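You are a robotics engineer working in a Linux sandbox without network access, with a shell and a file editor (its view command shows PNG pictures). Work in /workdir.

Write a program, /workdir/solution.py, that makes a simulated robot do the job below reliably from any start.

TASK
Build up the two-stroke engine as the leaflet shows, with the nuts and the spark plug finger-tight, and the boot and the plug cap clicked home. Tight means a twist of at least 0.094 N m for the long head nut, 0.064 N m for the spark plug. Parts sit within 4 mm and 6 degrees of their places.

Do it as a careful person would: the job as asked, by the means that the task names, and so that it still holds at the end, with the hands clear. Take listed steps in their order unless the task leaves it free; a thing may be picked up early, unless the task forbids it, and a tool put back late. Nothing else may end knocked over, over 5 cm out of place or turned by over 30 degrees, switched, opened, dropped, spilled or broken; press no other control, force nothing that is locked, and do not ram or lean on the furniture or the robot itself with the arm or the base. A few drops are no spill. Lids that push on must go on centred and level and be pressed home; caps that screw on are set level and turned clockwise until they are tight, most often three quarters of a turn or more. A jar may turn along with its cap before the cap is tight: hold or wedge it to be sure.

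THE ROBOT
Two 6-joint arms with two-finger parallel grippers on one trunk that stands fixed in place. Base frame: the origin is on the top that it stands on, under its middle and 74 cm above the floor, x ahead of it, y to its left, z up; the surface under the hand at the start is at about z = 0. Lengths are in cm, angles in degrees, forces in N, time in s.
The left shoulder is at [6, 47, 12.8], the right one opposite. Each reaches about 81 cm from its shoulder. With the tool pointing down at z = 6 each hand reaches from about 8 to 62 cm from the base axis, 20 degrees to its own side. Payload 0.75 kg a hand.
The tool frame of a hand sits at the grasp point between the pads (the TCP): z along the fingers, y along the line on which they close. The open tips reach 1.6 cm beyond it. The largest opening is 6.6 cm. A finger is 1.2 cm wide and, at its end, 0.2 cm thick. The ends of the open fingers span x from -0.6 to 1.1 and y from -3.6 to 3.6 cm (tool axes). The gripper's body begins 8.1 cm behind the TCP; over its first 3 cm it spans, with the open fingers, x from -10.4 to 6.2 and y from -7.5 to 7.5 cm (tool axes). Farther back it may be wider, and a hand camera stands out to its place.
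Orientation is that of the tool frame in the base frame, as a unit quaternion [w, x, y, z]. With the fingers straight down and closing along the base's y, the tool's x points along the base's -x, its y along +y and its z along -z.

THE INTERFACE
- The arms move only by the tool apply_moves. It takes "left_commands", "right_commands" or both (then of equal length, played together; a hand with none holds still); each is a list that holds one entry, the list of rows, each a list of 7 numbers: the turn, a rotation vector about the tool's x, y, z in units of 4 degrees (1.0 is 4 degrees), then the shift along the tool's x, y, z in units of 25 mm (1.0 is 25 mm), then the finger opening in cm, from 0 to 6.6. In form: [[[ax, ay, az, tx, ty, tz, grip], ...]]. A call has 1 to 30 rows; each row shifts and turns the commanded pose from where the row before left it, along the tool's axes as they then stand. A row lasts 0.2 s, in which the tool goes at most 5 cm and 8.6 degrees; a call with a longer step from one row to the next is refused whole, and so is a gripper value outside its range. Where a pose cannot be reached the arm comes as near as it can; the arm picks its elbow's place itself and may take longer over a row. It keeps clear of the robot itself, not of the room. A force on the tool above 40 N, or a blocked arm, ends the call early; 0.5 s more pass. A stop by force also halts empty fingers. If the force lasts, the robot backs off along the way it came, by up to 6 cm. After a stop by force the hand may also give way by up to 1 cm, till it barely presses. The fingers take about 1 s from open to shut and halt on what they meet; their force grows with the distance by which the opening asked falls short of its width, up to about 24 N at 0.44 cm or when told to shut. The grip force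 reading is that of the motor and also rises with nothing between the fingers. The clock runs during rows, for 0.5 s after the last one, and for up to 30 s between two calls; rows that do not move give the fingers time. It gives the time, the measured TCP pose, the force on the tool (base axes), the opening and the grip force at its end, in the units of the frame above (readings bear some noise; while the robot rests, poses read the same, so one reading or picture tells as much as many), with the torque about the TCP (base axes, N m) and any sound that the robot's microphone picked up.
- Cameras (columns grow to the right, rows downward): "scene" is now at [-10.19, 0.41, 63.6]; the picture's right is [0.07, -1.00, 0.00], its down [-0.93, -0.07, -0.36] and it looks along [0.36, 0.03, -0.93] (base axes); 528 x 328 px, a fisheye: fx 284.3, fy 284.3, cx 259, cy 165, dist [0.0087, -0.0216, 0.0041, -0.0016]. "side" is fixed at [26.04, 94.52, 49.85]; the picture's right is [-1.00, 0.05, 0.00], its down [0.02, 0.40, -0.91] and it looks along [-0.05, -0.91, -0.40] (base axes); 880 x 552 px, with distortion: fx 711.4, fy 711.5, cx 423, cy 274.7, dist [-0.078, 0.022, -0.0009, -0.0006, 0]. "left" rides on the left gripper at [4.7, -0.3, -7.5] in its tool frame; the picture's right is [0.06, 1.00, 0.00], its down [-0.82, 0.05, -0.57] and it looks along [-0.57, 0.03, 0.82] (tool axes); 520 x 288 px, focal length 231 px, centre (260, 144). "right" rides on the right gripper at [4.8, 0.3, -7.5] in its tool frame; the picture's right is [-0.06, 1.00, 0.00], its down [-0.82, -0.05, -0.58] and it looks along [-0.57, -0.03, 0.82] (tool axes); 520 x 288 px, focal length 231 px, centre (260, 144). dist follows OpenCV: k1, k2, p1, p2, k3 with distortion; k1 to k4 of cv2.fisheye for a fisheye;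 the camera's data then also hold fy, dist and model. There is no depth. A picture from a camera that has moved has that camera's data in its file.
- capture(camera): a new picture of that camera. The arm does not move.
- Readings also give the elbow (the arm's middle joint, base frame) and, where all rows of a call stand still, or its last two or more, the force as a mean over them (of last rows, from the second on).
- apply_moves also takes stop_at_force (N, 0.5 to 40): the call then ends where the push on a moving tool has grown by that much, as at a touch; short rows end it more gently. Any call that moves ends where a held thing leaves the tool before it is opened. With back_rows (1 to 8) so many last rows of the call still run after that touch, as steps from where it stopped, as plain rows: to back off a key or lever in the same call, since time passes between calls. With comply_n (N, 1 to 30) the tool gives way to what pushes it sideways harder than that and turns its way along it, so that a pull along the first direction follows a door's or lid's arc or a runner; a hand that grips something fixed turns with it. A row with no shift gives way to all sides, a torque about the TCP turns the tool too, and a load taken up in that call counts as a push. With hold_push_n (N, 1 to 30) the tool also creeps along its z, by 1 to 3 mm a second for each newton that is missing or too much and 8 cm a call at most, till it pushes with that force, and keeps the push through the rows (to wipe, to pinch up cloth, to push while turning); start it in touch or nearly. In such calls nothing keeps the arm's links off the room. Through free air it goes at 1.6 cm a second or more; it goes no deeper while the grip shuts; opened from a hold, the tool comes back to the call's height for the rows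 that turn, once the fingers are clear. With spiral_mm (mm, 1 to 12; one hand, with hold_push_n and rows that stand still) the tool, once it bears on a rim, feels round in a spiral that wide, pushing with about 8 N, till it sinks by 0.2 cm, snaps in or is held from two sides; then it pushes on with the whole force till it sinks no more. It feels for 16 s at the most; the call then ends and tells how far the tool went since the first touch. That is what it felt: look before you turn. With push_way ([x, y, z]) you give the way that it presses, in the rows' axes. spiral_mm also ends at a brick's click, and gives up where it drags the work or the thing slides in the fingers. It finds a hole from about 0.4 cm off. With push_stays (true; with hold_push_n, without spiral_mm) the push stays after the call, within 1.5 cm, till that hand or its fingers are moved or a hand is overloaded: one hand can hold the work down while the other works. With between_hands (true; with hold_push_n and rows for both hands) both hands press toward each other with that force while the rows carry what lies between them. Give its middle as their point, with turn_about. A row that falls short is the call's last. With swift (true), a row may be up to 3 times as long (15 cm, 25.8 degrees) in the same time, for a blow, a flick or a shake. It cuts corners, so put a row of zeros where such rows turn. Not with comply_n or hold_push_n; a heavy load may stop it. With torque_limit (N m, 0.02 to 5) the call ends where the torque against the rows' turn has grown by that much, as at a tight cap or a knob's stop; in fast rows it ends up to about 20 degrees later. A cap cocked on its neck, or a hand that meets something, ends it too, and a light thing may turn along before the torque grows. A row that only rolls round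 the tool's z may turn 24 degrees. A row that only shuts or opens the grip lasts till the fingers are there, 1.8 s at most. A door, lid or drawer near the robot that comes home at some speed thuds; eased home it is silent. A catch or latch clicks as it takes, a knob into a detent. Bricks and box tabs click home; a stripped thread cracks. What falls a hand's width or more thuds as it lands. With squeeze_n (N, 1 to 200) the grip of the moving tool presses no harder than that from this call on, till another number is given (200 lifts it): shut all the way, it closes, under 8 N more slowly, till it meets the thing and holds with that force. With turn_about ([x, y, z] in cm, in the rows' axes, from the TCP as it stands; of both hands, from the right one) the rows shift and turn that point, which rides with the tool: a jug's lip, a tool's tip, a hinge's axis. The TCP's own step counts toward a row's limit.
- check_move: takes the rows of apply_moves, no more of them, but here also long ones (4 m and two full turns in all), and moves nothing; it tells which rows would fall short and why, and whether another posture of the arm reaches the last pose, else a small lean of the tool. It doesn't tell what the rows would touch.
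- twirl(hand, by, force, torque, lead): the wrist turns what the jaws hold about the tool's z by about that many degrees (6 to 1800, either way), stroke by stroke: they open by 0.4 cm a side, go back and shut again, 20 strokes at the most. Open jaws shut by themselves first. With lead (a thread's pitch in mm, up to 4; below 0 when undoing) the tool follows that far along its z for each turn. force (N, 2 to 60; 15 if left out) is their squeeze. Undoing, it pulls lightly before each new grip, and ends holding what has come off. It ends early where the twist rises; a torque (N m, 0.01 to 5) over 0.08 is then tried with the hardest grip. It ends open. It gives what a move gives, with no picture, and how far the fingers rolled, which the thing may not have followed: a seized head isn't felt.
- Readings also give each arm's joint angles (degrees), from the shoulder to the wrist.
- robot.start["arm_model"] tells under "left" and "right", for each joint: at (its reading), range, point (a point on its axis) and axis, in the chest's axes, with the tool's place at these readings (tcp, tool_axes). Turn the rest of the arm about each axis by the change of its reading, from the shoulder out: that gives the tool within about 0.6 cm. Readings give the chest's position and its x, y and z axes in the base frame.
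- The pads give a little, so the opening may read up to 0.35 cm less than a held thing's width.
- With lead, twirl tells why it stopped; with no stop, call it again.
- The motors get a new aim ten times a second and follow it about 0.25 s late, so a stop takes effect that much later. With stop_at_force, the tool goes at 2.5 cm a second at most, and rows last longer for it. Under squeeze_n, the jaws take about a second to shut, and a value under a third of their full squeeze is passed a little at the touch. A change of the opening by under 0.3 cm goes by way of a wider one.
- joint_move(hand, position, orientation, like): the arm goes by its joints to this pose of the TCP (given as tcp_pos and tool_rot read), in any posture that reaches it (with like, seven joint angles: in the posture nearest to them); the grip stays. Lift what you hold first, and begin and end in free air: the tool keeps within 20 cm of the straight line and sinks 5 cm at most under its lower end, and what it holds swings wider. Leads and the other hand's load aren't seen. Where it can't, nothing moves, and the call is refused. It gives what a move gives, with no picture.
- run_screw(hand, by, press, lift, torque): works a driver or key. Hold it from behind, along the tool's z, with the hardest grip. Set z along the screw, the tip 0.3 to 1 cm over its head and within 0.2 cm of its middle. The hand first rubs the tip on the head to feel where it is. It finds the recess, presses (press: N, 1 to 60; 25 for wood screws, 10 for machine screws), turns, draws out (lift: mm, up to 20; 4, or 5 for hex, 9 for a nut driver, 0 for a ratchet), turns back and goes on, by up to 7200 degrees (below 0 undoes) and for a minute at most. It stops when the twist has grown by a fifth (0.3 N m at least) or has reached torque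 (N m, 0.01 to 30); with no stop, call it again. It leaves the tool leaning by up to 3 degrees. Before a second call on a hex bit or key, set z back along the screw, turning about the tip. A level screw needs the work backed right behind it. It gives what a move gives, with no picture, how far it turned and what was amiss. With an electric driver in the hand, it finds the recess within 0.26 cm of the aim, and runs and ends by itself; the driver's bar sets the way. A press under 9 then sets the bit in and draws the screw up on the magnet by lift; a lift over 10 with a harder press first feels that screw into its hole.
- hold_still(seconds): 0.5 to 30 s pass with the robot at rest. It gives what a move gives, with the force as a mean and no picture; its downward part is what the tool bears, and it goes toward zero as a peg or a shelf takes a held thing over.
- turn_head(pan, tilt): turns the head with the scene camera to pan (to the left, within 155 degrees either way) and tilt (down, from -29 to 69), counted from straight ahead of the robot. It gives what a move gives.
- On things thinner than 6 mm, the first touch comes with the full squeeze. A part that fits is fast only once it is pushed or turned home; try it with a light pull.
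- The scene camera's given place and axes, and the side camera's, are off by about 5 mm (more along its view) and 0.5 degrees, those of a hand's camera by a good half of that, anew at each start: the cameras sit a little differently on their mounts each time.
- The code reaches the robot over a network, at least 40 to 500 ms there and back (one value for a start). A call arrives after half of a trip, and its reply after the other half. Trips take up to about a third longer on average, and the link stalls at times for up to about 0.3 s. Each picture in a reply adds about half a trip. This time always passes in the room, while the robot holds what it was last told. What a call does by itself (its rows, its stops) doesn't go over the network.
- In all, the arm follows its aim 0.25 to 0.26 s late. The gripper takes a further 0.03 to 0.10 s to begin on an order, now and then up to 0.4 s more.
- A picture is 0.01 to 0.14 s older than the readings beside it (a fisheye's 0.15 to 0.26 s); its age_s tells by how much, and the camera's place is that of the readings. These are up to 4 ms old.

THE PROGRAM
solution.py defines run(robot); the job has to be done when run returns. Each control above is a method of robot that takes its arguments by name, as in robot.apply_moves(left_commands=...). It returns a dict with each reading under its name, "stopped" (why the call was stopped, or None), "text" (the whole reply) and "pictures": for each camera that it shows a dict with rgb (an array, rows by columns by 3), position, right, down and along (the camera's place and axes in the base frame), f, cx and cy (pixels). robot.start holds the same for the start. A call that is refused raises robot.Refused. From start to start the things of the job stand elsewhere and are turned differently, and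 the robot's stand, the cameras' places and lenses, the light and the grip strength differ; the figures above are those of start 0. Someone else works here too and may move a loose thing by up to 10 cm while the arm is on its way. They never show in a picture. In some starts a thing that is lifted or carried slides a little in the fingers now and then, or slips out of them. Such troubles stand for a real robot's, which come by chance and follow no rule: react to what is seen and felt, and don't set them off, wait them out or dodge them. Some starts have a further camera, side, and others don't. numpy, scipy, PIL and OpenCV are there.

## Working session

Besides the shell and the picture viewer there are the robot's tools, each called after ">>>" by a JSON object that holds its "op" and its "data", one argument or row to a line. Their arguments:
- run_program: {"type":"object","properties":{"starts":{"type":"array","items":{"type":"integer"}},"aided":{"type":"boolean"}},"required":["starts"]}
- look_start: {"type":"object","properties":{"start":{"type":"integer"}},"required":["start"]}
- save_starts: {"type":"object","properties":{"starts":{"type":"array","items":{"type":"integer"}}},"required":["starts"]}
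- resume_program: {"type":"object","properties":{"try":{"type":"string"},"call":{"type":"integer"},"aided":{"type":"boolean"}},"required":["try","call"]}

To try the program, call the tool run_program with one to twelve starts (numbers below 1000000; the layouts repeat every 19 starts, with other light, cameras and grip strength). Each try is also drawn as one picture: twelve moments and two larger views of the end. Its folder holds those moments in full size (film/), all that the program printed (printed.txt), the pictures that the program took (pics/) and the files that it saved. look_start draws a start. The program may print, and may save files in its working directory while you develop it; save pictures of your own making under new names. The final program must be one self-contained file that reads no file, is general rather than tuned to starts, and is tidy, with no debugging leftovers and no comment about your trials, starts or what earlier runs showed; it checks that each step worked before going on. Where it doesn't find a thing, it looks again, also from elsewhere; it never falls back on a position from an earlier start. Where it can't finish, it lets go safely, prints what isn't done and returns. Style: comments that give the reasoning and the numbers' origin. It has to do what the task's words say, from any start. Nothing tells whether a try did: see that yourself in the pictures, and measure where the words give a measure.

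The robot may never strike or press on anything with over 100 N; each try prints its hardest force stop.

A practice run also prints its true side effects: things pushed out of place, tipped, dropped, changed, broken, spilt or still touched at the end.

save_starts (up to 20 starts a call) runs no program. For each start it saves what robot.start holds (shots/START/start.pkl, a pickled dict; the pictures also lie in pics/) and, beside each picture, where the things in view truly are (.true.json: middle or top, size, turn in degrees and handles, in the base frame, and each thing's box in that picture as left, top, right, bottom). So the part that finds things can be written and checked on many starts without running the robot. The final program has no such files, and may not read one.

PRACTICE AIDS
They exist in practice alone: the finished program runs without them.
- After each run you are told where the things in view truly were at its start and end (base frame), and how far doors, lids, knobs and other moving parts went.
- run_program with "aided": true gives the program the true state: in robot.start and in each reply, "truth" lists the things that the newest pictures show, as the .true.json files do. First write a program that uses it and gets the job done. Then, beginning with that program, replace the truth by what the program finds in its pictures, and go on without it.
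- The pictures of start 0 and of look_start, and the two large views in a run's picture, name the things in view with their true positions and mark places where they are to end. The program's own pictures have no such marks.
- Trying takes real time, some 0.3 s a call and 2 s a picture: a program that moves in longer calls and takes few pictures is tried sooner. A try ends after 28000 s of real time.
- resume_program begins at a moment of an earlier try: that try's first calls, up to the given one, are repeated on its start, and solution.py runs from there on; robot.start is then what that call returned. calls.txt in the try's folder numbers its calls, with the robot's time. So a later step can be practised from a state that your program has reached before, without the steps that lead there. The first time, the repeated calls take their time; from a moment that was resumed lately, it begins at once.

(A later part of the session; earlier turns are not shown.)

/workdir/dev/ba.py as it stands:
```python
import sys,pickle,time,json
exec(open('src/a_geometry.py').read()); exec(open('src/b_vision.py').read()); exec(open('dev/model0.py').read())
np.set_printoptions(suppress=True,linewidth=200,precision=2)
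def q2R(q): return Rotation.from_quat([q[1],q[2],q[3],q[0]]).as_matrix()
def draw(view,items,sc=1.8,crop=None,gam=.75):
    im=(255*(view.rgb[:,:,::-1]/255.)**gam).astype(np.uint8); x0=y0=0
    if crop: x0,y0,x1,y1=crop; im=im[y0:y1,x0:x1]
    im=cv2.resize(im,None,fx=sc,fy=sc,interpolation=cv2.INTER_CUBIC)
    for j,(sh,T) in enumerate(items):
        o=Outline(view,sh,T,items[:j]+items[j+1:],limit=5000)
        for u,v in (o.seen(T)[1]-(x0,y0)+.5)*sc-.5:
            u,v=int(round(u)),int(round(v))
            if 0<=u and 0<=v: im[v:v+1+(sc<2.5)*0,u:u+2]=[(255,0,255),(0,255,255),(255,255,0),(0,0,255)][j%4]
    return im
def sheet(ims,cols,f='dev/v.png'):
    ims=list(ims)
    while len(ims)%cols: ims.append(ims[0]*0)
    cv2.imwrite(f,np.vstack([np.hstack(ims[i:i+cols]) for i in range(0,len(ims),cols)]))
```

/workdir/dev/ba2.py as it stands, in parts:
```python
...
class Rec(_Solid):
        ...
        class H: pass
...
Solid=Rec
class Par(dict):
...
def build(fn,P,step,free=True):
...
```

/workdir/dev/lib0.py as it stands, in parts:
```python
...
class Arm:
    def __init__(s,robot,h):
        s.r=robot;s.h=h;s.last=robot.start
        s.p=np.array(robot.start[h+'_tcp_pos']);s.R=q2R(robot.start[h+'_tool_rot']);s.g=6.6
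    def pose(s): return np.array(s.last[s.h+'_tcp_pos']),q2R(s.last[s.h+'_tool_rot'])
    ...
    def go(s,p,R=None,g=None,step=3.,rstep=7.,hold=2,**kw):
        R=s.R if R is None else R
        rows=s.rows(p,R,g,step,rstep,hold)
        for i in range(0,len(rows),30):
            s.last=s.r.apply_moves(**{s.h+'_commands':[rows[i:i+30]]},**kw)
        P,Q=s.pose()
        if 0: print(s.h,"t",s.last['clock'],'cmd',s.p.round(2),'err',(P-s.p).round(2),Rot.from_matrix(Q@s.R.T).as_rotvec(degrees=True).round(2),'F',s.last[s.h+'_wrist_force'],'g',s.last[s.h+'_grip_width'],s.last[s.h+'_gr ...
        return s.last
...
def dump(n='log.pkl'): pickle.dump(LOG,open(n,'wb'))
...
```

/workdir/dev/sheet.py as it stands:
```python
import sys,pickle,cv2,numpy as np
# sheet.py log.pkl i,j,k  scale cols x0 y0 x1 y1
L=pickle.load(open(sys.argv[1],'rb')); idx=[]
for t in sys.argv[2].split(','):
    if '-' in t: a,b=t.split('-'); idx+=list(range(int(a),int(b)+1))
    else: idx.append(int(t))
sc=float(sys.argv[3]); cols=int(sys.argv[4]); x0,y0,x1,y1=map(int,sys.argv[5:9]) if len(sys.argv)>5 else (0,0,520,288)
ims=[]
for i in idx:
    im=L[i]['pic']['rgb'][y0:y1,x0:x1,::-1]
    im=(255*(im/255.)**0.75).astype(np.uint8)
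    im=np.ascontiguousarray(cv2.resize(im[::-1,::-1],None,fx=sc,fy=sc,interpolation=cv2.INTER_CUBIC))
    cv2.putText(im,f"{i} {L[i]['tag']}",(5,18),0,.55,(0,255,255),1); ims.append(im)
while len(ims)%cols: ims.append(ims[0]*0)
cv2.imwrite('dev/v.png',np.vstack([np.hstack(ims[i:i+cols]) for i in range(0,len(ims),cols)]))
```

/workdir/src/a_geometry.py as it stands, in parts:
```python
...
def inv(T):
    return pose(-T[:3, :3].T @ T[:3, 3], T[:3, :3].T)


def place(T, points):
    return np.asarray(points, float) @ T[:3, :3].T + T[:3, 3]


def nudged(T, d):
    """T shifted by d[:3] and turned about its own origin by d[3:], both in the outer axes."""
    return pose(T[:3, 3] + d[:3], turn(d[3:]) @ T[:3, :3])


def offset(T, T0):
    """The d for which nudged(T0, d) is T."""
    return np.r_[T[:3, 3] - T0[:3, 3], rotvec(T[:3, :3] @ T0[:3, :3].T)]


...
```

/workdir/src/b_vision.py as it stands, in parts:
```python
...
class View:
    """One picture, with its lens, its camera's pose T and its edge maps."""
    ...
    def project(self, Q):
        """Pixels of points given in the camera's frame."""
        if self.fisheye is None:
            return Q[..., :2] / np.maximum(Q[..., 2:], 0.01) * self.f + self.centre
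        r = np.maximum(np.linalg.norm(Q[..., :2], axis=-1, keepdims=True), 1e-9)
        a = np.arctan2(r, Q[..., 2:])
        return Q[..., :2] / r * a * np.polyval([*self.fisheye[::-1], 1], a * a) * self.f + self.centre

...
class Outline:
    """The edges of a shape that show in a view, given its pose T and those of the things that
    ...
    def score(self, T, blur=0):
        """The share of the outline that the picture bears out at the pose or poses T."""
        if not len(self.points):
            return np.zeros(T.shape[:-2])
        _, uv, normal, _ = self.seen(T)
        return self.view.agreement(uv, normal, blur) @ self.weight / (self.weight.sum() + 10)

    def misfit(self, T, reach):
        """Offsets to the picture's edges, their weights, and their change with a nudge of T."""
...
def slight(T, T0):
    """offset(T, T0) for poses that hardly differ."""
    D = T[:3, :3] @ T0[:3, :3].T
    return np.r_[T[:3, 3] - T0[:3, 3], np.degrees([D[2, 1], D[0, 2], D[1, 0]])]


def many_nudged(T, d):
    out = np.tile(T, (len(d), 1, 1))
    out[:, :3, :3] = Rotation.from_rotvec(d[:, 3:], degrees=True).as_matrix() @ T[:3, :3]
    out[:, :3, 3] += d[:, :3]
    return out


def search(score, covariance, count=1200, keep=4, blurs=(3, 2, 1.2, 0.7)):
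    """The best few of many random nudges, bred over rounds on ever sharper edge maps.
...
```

View /workdir/dev/v.png

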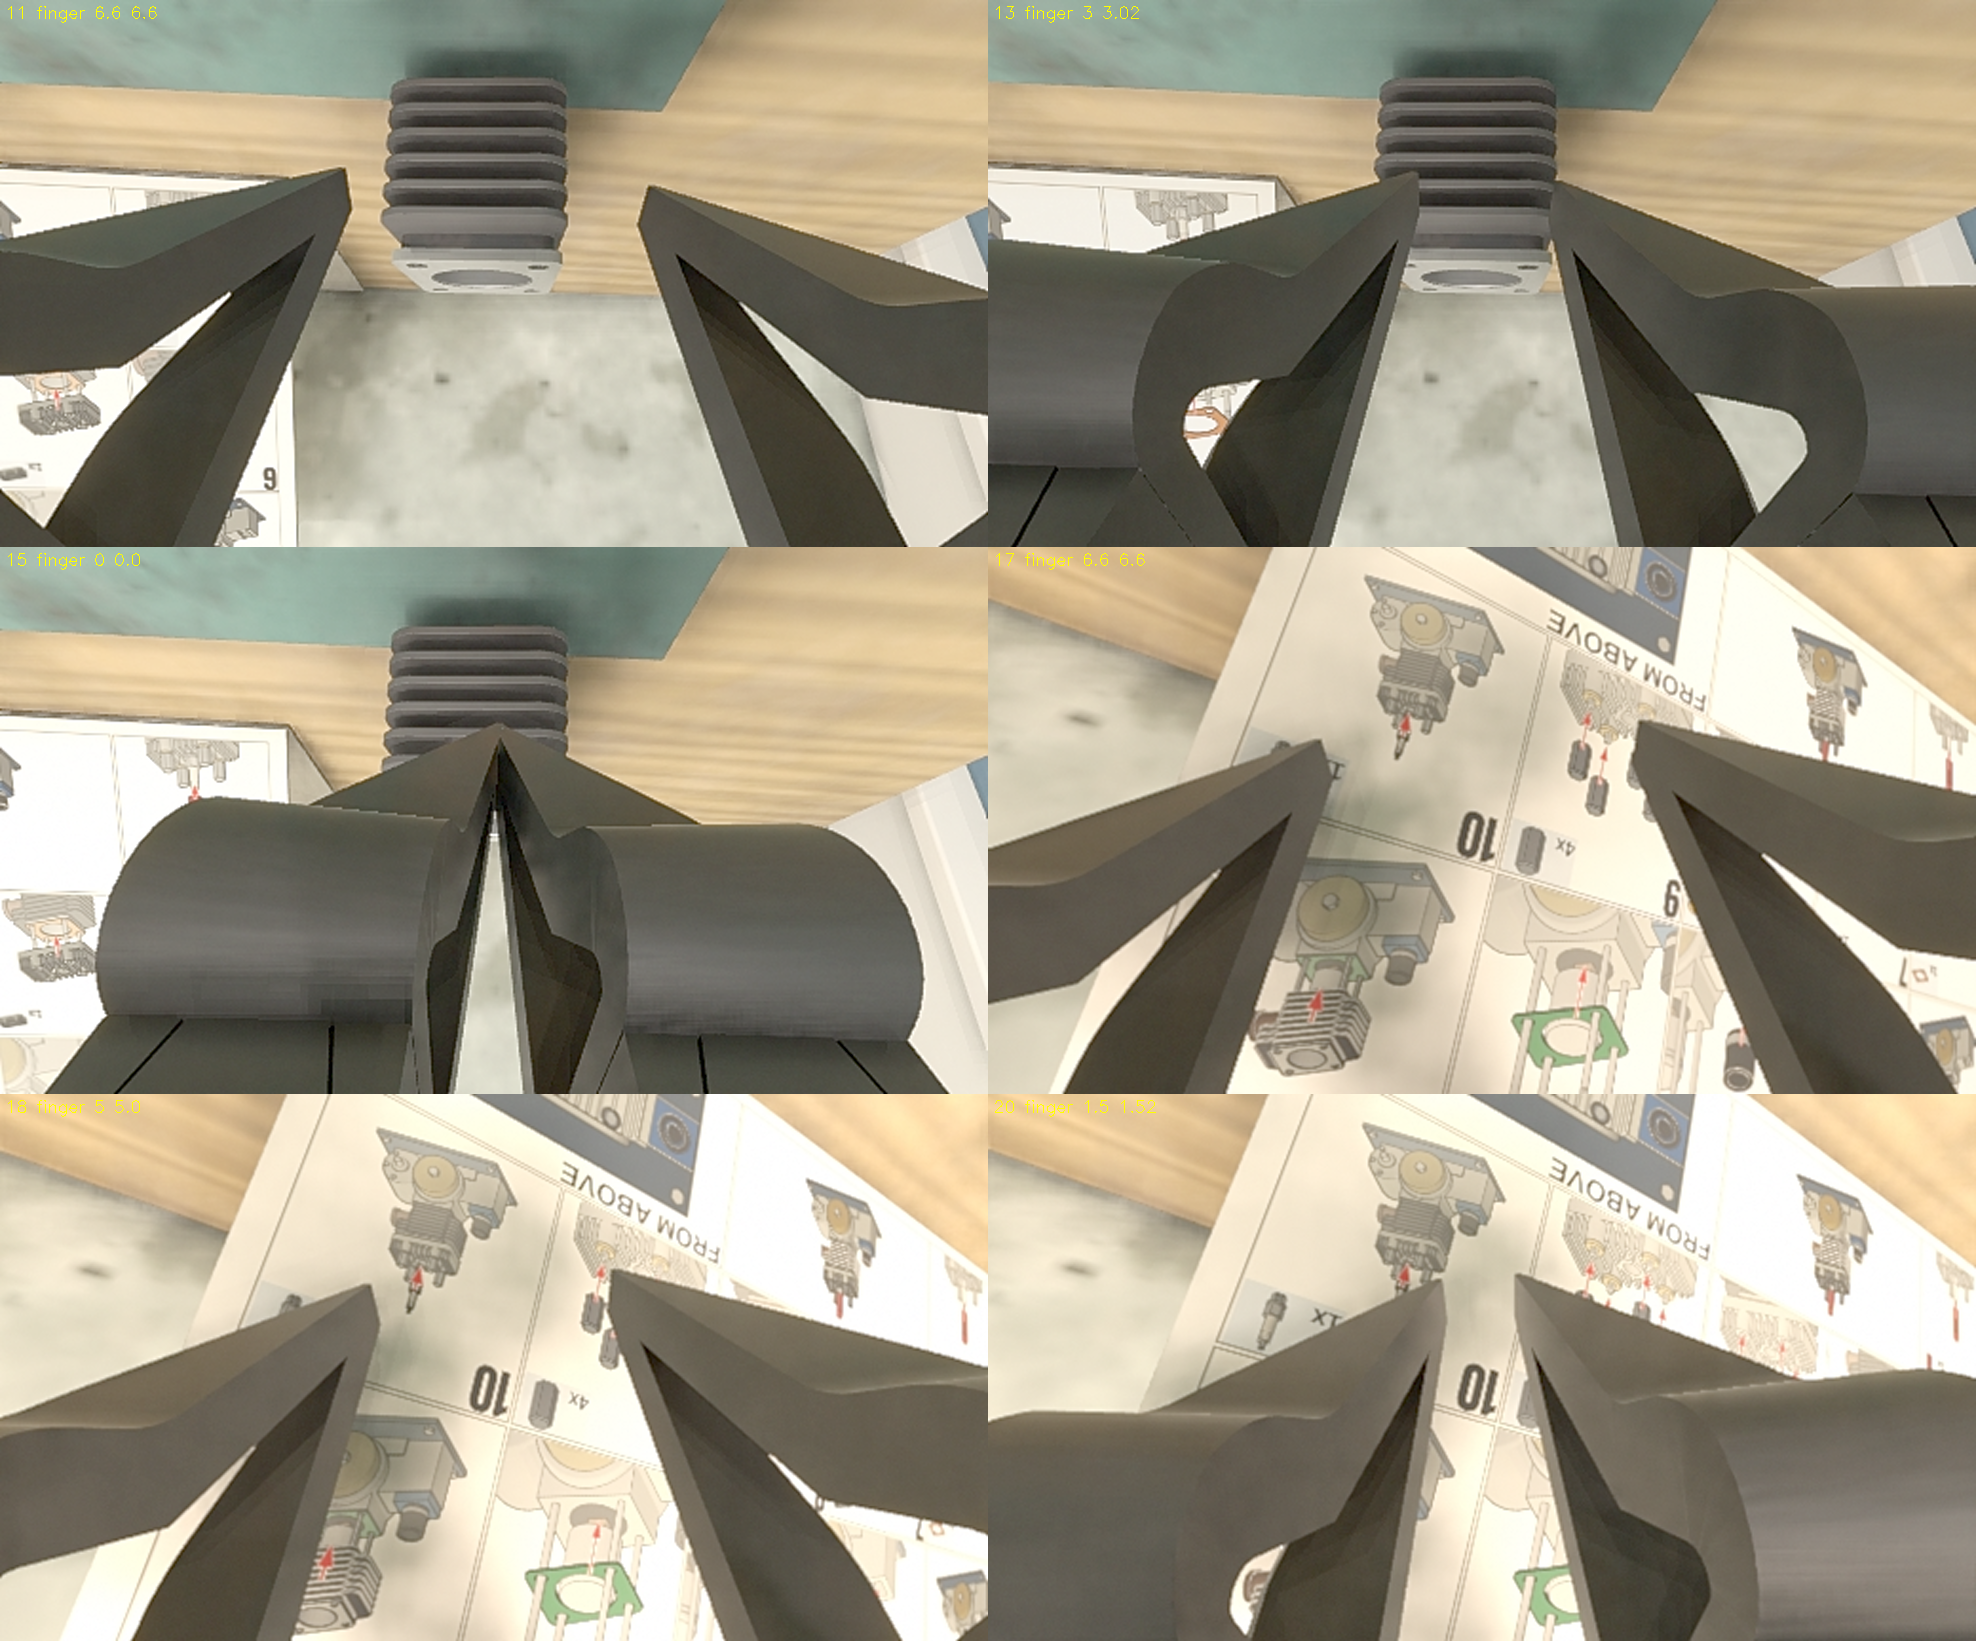

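```bash
cd /workdir; cat > dev/fing.py <<'E'
exec(open('dev/ba.py').read()); exec(open('dev/ba2.py').read())
def finger(P,s):
    zb=-3.
    tip=[(x,y,P('tz',1.55)) for x in(P('tx0',-.15),P('tx1',.9)) for y in(P('ty0',0.),P('ty1',.15))]
    base=[(P('bx0',-1.7),P('by0',.1),zb),(P('bx1',2.1),P('by0',.1),zb),(P('bx0',-1.7),P('by1',1.6),zb),(P('bx1',2.1),P('by1',1.6),zb)]
    return [Solid(np.array(tip+base)*(1,s,1),'black')]
def mount(pic,read,h):
    v=View(pic); return v,inv(pose(read[h+'_tcp_pos'],q2R(read[h+'_tool_rot'])))@v.T
D=[]
L=pickle.load(open('runs/005_start10/log.pkl','rb'))
for i in range(11,23):
    e=L[i]; h=e['hand']; v,M=mount(e['pic'],e['read'],h); g=e['read'][h+'_grip_width']
    if g>1: D.append((v,(10,h),g,M))
for n in range(19):
    s=pickle.load(open(f'shots/{n}/start.pkl','rb'))
    for h in('left','right'):
        v,M=mount(s['pictures'][h],s,h); D.append((v,(n,h),s[h+'_grip_width'],M))
M0={k:M for v,k,g,M in D}; Ms=dict(M0); keys=list(Ms)
for h in('left','right'): A=np.array([offset(M0[k],np.eye(4)) for k in keys if k[1]==h]); print(h,A.mean(0),A.std(0))
P=Par()
def shapes():
    out={}
    for s in(-1,1):
        sh,Dv=build(lambda P:finger(P,s),P,.1)
        e=sh.edge; keep=(e[:,2]>-2.2)&((e[:,0]>.6)&(np.abs(e[:,1])>.1)|(e[:,0]<0)&(np.abs(e[:,1])<.14)|(e[:,2]>1.4))
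        sh.length=sh.length*keep; out[s]=sh,Dv
    return out
S=shapes()
for k in keys:
    items=[(v,g) for v,kk,g,M in D if kk==k]
    O=[(Outline(v,S[s][0],inv(M0[k])@pose((0,s*g/2,0))),pose((0,s*g/2,0))) for v,g in items for s in(-1,1)]
    def sc(d,b):
        C=np.linalg.inv(many_nudged(M0[k],d)); return sum(o.score(C@T,b) for o,T in O)
    Ms[k]=nudged(M0[k],search(sc,np.diag([.3]*3+[.3]*3)**2)[0])
for reach in(5,4,3,3,2,2,1.5,1.5):
    S=shapes(); pk=list(P); N=6*len(keys)+len(pk); H=np.zeros((N,N)); G=np.zeros(N); tot=[0,0]
    for v,k,g,M in D:
        a=keys.index(k)
        for s in(-1,1):
            F=pose((0,s*g/2,0)); T=inv(Ms[k])@F; o=Outline(v,S[s][0],T); gap,w,J=o.misfit(T,reach); w=w/(1+(gap/(.4*reach))**2)**2
            Jc=J@np.array([slight(inv(nudged(Ms[k],1e-4*e))@F,T) for e in np.eye(6)]).T/1e-4; cols=list(range(6*a,6*a+6)); Js=[Jc]; Jl=J[:,:3]@T[:3,:3]
            for n,d in S[s][1].items(): cols.append(6*len(keys)+pk.index(n)); Js.append((Jl*d[o.index]).sum(1)[:,None])
            Jf=np.hstack(Js); H[np.ix_(cols,cols)]+=Jf.T@(Jf*w[:,None]); G[cols]+=Jf.T@(w*gap); tot[0]+=(w*gap**2).sum(); tot[1]+=w.sum()
    for a,k in enumerate(keys):
        I=np.diag(1/np.array([.25]*3+[.3]*3)**2); s=slice(6*a,6*a+6); H[s,s]+=I; G[s]-=I@offset(Ms[k],M0[k])
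    for j in range(len(pk)): H[6*len(keys)+j,6*len(keys)+j]+=1/.3**2
    d=np.linalg.solve(H,G)
    for a,k in enumerate(keys): Ms[k]=nudged(Ms[k],d[6*a:6*a+6])
    for j,n in enumerate(pk): P[n]+=d[6*len(keys)+j]
    print(reach,np.sqrt(tot[0]/tot[1]),tot[1],{k:round(x,3) for k,x in P.items()})
A=np.array([offset(Ms[k],M0[k]) for k in keys]); print(A.mean(0),A.std(0)); print(A[:8]); print(keys[:8])
S=shapes()
sheet([draw(v,[(S[s][0],inv(Ms[k])@pose((0,s*g/2,0))) for s in(-1,1)],1.9,gam=.55) for v,k,g,M in [D[i] for i in(0,2,3,5,8,12)]],2)
pickle.dump((Ms,M0,dict(P)),open('dev/fing.pkl','wb'))
E
python dev/fing.py 2>&1 | sed 's/np.float64//g'
```

```text
left [  4.75  -0.28  -7.44 -28.08 -26.47  83.62] [0.04 0.03 0.05 0.08 0.06 0.08]
right [  4.75   0.29  -7.47 -26.87 -28.54  90.24] [0.06 0.04 0.04 0.07 0.07 0.07]
topology bx1
topology by1
topology bx1
topology by1
topology bx1
topology by1
topology bx1
topology by1
5 0.9857843851119846 7359.653992074259 {'tx0': (0.055), 'tx1': (1.09), 'ty0': (0.034), 'ty1': (0.235), 'tz': (1.301), 'bx0': (-0.928), 'by0': (0.049), 'bx1': (2.1), 'by1': (1.6)}
4 0.557798616800324 7321.064198091073 {'tx0': (-0.254), 'tx1': (0.889), 'ty0': (0.067), 'ty1': (0.227), 'tz': (1.531), 'bx0': (-1.088), 'by0': (0.073), 'bx1': (1.874), 'by1': (1.947)}
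3 0.3409879112089069 9778.756308410972 {'tx0': (-0.208), 'tx1': (0.841), 'ty0': (0.04), 'ty1': (0.206), 'tz': (1.659), 'bx0': (-1.248), 'by0': (0.167), 'bx1': (1.827), 'by1': (2.075)}
3 0.3424228360220891 11463.812542458725 {'tx0': (-0.148), 'tx1': (0.855), 'ty0': (0.006), 'ty1': (0.168), 'tz': (1.653), 'bx0': (-1.535), 'by0': (0.324), 'bx1': (1.821), 'by1': (2.099)}
2 0.2113068531362783 10904.347431436885 {'tx0': (-0.126), 'tx1': (0.866), 'ty0': (-0.009), 'ty1': (0.154), 'tz': (1.624), 'bx0': (-1.688), 'by0': (0.406), 'bx1': (1.794), 'by1': (2.189)}
2 0.18716834673085858 11359.152455622609 {'tx0': (-0.117), 'tx1': (0.871), 'ty0': (-0.015), 'ty1': (0.151), 'tz': (1.609), 'bx0': (-1.749), 'by0': (0.436), 'bx1': (1.783), 'by1': (2.222)}
1.5 0.1653757482810307 10836.254485912248 {'tx0': (-0.113), 'tx1': (0.872), 'ty0': (-0.017), 'ty1': (0.15), 'tz': (1.602), 'bx0': (-1.762), 'by0': (0.442), 'bx1': (1.781), 'by1': (2.225)}
1.5 0.16363360721959852 10887.637790451172 {'tx0': (-0.111), 'tx1': (0.874), 'ty0': (-0.018), 'ty1': (0.15), 'tz': (1.597), 'bx0': (-1.767), 'by0': (0.445), 'bx1': (1.78), 'by1': (2.227)}
[ 0.   -0.    0.   -0.04 -0.    0.02] [0.24 0.17 0.31 0.18 0.17 0.18]
[[-0.14  0.    0.08  0.14  0.02  0.09]
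 [-0.12 -0.09  0.6  -0.3  -0.31 -0.11]
 [ 0.1  -0.16  0.07  0.11  0.11  0.22]
 [ 0.21 -0.2   0.12 -0.18 -0.11 -0.04]
 [ 0.    0.03  0.37  0.13  0.35 -0.03]
 [ 0.31  0.08  0.08 -0.09 -0.09 -0.2 ]
 [ 0.53  0.2   0.34 -0.04  0.13  0.12]
 [-0.21 -0.32  0.31 -0.05  0.   -0.3 ]]
[(10, 'left'), (10, 'right'), (0, 'left'), (0, 'right'), (1, 'left'), (1, 'right'), (2, 'left'), (2, 'right')]
```

View /workdir/dev/v.png

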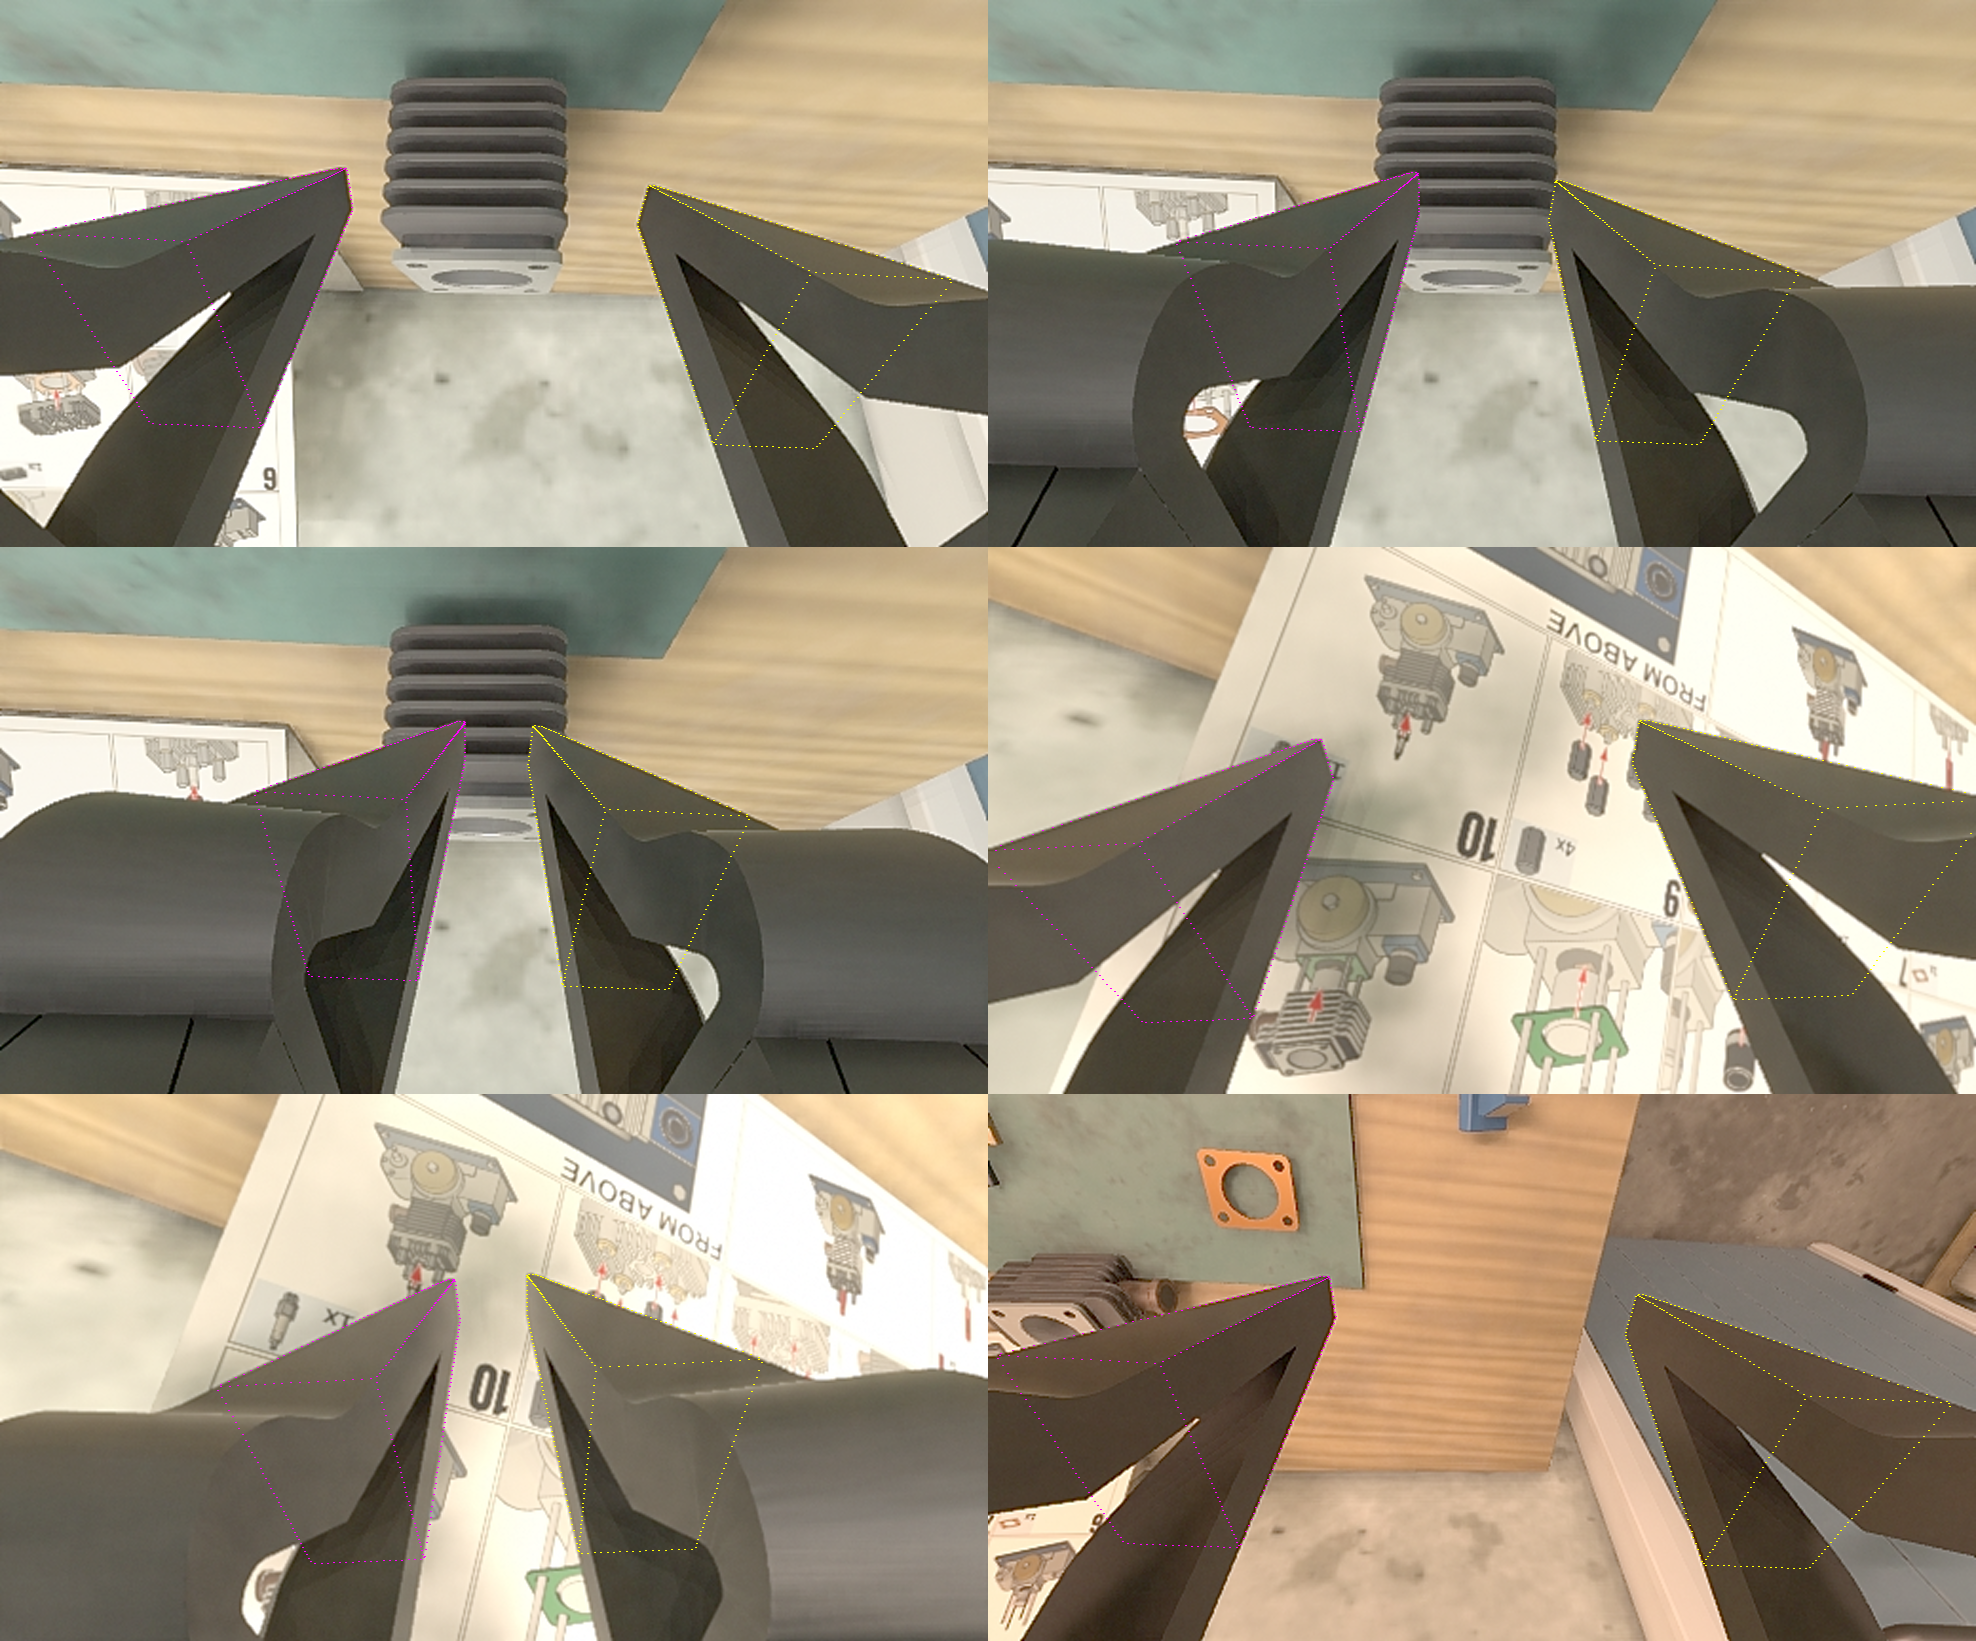

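```bash
cd /workdir
python - <<'E'
import pickle,numpy as np
cams,bodies,P=pickle.load(open('dev/ba0.pkl','rb')) if 0 else (None,None,None)
class Par(dict): pass
import __main__
try:
    d=pickle.load(open('dev/ba0.pkl','rb'))
    print({k:round(float(v),2) for k,v in d[2].items()})
    for k,v in d[1].items(): print(k,np.round(v[:3,3],2) if hasattr(v,'shape') else v)
except Exception as e: print(e)
E
python dev/sheet.py runs/005_start10/log.pkl 0-10,23-27 1.0 4; python -c "
import pickle
L=pickle.load(open('runs/004_start0/log.pkl','rb')); print([(i,e['hand'][0],e['tag']) for i,e in enumerate(L)])"
```

```text
{'plate_z': 1.57, 'deck_z': 11.18, 'in_x': 2.36, 'in_z': 8.57, 'pk_x': 1.53, 'pk0': 7.08, 'pk1': 9.73, 'case_z': 6.16, 'pk_floor': 5.89, 'deck_x': 2.94, 'deck_y': 3.49, 'case_r': 4.44, 'case_x': 3.55, 'fly_r': 3.82, 'fly0': -5.52, 'fly1': -3.68, 'gear_r': 2.86, 'gear_x': 3.2, 'gear_y': -7.18, 'gear_z': 4.96, 'in_y': 10.77, 'pis_r': 1.91, 'pis0': 12.37, 'pis1': 15.9, 'mouth_r': 2.07, 'sx': 2.1, 'sy': 2.5, 'stud_r': 0.27, 'stud_z': 21.96, 'bolt_r': 0.64, 'bolt_z': 2.07, 'bolt_x': 5.21, 'bolt_y': 9.71, 'st_a': 6.62, 'st_b': 8.07, 'st_c': 5.0, 'st_z': 1.55, 'st_d': 11.13, 'st_e': 12.6, 'st_f': 3.48, 'mat_x0': -11.96, 'mat_x1': 13.95, 'mat_y0': -37.86, 'mat_y1': 37.96, 'h_x0': -7.72, 'h_x1': -4.23, 'h_z': 3.56, 'h_y0': 18.59, 'h_y1': 19.62, 'h_y2': 22.19, 'h_y3': 22.54, 'ring_x': 5.48, 'ring_y': -28.02, 'ring_r': 1.14, 'ring_z': 2.3, 'ring_b': 0.73, 'post_r': 0.5, 'pin_r': 0.24, 'pin_z': 2.2, 'w_r': 0.74, 'w_t': 0.26, 'w_b': 0.34, 'g_w': 5.8, 'g_l': 7.0, 'g_c': 0.6, 'g_t': 0.0, 'g_b': 2.13, 'g_h': 0.41, 'c_w': 5.81, 'c_l': 6.61, 'c_c': 0.6, 'c_t': 0.0, 'c_b': 2.13, 'c_h': 0.41, 'b_b': 2.02, 'b_h': 0.36, 'b_w': 5.82, 'b_l': 6.81, 'b_c': 0.6, 'b_f': 6.21, 'b_l0': 6.78,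 'b_f0': 0.6, 'fin_z': 5.68, 'fin_p': 0.84, 'fin_l': 10.38, 'fin_c': 0.9, 'fin_t': 0.3, 'ex_z': 2.03, 'ex_r': 1.29, 'ex_R': 1.53, 'ex_y0': -6.23, 'ex_y1': -6.79, 'hd_b': 0.72, 'hd_h': 0.37, 'hd_z': 1.09, 'hd_w': 5.72, 'hd_l': 10.33, 'hd_c': 0.72, 'hd_R': 1.14, 'hd_pz': 2.8, 'hd_r': 0.8, 'hd_bz': 2.8, 'hf_t': 0.12, 'hf_z': 2.7, 'hf_w': 2.72, 'hf1': 1.35, 'hf3': 3.69, 'hf4': 4.34, 'hf5': 4.98, 'hf0': 0.45, 'r_x': 2.17, 'r_y': 2.24, 'r_z0': 2.47, 'r_z1': 3.52, 'r_wx': 1.37, 'r_wy': 1.12, 'r_wt': 0.2, 'r_r': 1.03, 'r_top': 4.81, 'r_wz': 1.72, 'bt_b': 1.52, 'bt_r': 1.63, 'bt_R': 1.68, 'bt_0': 2.08, 'bt_1': 2.82, 'p0': 1.3, 'p1': 1.33, 'p2': 1.51, 'p3': 2.7, 'p4': 5.72, 'p_t': 0.62, 'p_s': 0.94, 'p_n': 0.76, 'p_h': 0.91, 'p_i': 0.54, 'p_k': 0.26, 'p5': 6.59, 'k_r': 0.91, 'k_z': 4.34, 'k_t': 5.43, 'n_r': 0.74, 'n_z': 2.16}
crank [19.51  1.51  0.04]
bench [19.49  1.5  -0.03]
w0 [ 12.   -16.01   1.79]
w1 [ 12.  -21.    1.8]
w2 [ 12.   -25.99   1.81]
w3 [ 12.01 -31.     1.8 ]
green [13.51 31.51  2.01]
copper [25.   31.5   2.01]
barrel [26.01 20.51  0.85]
head [ 33.48 -17.12   0.85]
reed [ 4.43 19.11  0.  ]
boot [37.95 16.35  1.53]
plug [ 27.53 -22.01   0.93]
cap [ 24.92 -40.38  -0.  ]
nut0 [29.7  -5.31  0.88]
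nut1 [ 32.3  -33.54   0.89]
nut2 [32.3   1.41  0.86]
nut3 [ 2.978e+01 -4.507e+01 -1.000e-02]
[(0, 'l', 'green -60 -25 14'), (1, 'l', 'copper -20 -25 15'), (2, 'l', 'copper -90 0 14'), (3, 'l', 'copper 0 20 13'), (4, 'l', 'copper 60 0 14'), (5, 'l', 'barrel -50 -30 19'), (6, 'l', 'barrel -90 15 18'), (7, 'l', 'barrel 0 10 17'), (8, 'l', 'barrel -40 30 17'), (9, 'l', 'barrel 60 -15 18'), (10, 'l', 'barrel 180 -20 18'), (11, 'l', 'reed -90 -30 15'), (12, 'l', 'reed -90 25 14'), (13, 'l', 'reed -140 20 14'), (14, 'l', 'reed -60 10 14'), (15, 'l', 'holder -90 0 15'), (16, 'l', 'boot -90 -10 17'), (17, 'l', 'boot -45 -15 17'), (18, 'l', 'pocket -90 0 17'), (19, 'l', 'pocket -90 30 15'), (20, 'l', 'pocket -50 20 15'), (21, 'l', 'pocket -120 20 15'), (22, 'l', 'pocket 90 -35 19'), (23, 'l', 'deck -90 40 20'), (24, 'l', 'deck -60 30 20'), (25, 'l', 'deck -120 30 20'), (26, 'l', 'deck -70 0 25'), (27, 'l', 'deck 110 -35 25'), (28, 'l', 'stud -90 45 15'), (29, 'l', 'stud -60 20 15'), (30, 'l', 'stud 110 -35 16'), (31, 'r', 'deck 90 40 20'), (32, 'r', 'deck 60 30 20'), (33, 'r', 'deck 120 30 20'), (34, 'r', 'deck 70 0 25'), (35, 'r', 'deck -110 -35 25'), (36, 'r', 'deck 30 0 25'), (37, 'r', 'stud 90 45 15'), (38, 'r', 'stud 60 20 15'), (39, 'r', 'gen 90 20 18'), (40, 'r', 'gen 40 10 20'), (41, 'r', 'gen 140 10 20'), (42, 'r', 'washer 90 -25 13'), (43, 'r', 'washer 60 10 12.5'), (44, 'r', 'washer 20 0 12.5'), (45, 'r', 'washer 120 25 13'), (46, 'r', 'head 0 -20 17'), (47, 'r', 'head 90 -10 17'), (48, 'r', 'head 45 0 17'), (49, 'r', 'head -60 -25 17'), (50, 'r', 'plug 45 0 14'), (51, 'r', 'plug 90 25 14'), (52, 'r', 'plug 0 15 14'), (53, 'r', 'plug 45 -30 16'), (54, 'r', 'ring 45 -20 14'), (55, 'r', 'cap 20 0 14'), (56, 'r', 'cap 90 10 14'), (57, 'r', 'cap 20 -30 15'), (58, 'r', 'nut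 20 -30 13'), (59, 'r', 'nut 90 10 12.5'), (60, 'r', 'nut 45 20 12.5'), (61, 'r', 'far 45 -15 35'), (62, 'r', 'far 90 -15 35')]
```

View /workdir/dev/v.png

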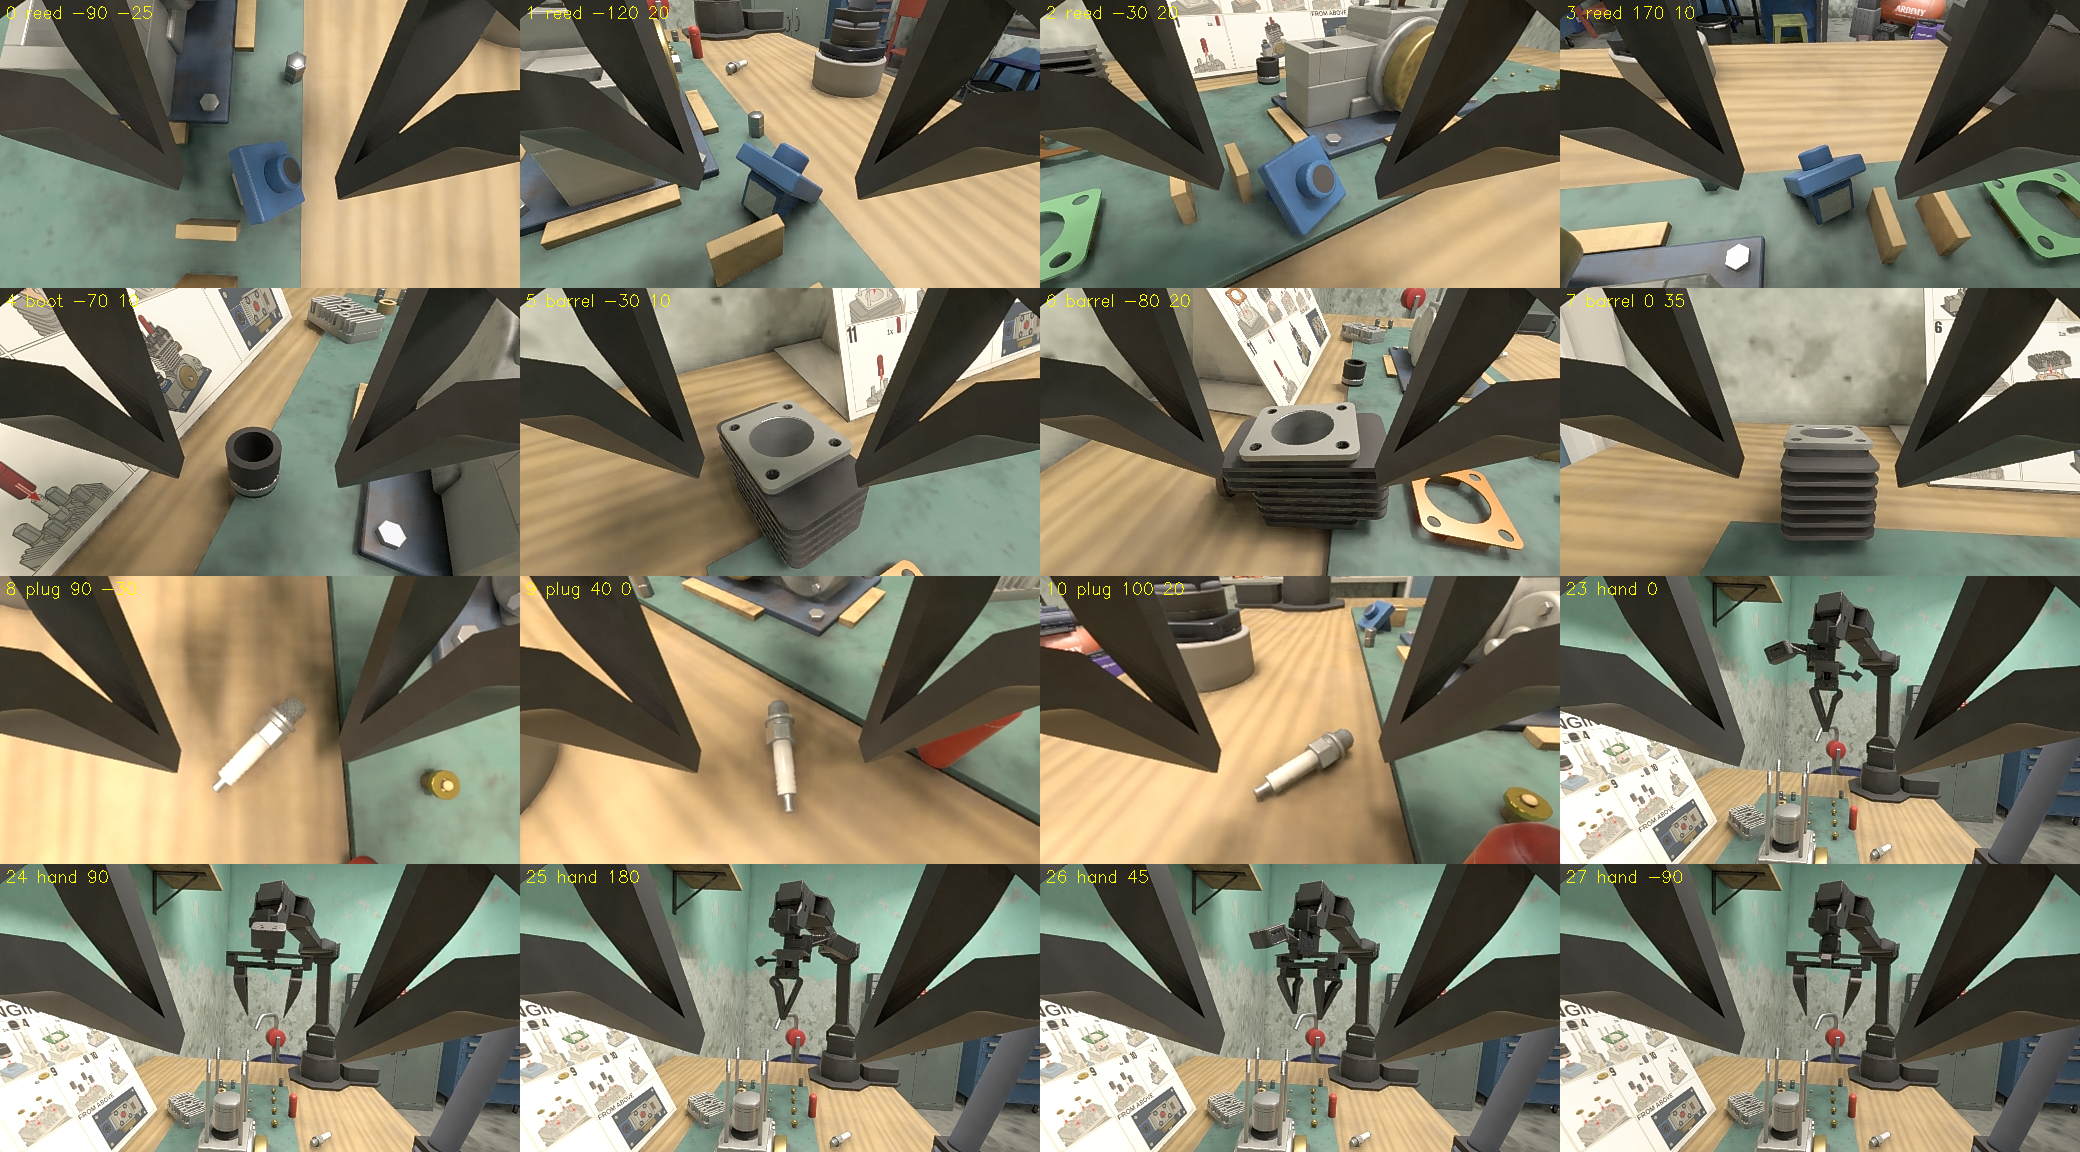

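```bash
cd /workdir; cat > dev/t.py <<'E'
exec(open('dev/ba.py').read())
L=pickle.load(open('runs/005_start10/log.pkl','rb')); ims=[]
for i in (23,24,27):
    e=L[i]; v=View(e['pic']); T=inv(v.T)@pose(e['other'][0],e['other'][1])
    # rectify onto the tool plane that faces the camera
    ax=0 if i==23 else 1
    g=np.stack(np.meshgrid(np.arange(-14,14,.05),np.arange(-26,4,.05)),-1); P=np.zeros(g.shape[:2]+(3,)); P[...,ax]=g[...,0]; P[...,2]=g[...,1]
    uv=v.project(place(T,P)).astype(np.float32); im=cv2.remap((255*(v.rgb[:,:,::-1]/255.)**.5).astype(np.uint8),uv,None,cv2.INTER_CUBIC)
    for k in range(-14,14,2): cv2.putText(im,str(k),(int((k+14)*20)-6,595),0,.35,(0,0,255)); im[::4,int((k+14)*20)]=(0,255,255)
    for k in range(-26,4,2): cv2.putText(im,str(k),(0,int((k+26)*20)+4),0,.35,(0,0,255)); im[int((k+26)*20),::4]=(0,255,255)
    ims.append(im)
L=pickle.load(open('runs/004_start0/log.pkl','rb'))
for i in (7,15,54): 
    im=(255*(L[i]['pic']['rgb'][::-1,::-1,::-1]/255.)**.6).astype(np.uint8); ims.append(cv2.resize(im[:,125:394],(560,600),interpolation=cv2.INTER_CUBIC))
sheet(ims,3)
# top view of the mat
cams=pickle.load(open('dev/ba0.pkl','rb')) if 0 else None
E
python dev/t.py; cat > dev/t2.py <<'E'
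exec(open('dev/ba.py').read())
class Par(dict): pass
cams=pickle.load(open('dev/ba0.pkl','rb'))[0]
L=pickle.load(open('runs/004_start0/log.pkl','rb')); ims=[]
for i in (62,61,54,42,53,39):
    v=View(L[i]['pic']); g=np.stack(np.meshgrid(np.arange(-40,-8,.05),np.arange(-13,15,.05)),-1); P=np.stack([g[...,1]+19.5,g[...,0]+1.5,g[...,0]*0+.9],-1)
    uv=v.project(place(inv(cams[i]),P)).astype(np.float32); im=cv2.remap(v.rgb[:,:,::-1],uv,None,cv2.INTER_CUBIC)
    for k in range(-40,-8,2): cv2.putText(im,str(k),(int((k+40)*20)-6,555),0,.35,(0,0,255)); im[::6,int((k+40)*20)]=(0,255,255)
    for k in range(-12,15,2): cv2.putText(im,str(k),(0,int((k+13)*20)+4),0,.35,(0,0,255)); im[int((k+13)*20),::6]=(0,255,255)
    ims.append(im)
sheet(ims,3,'dev/v1.png')
E
python dev/t2.py
```

```text
(no output)
```

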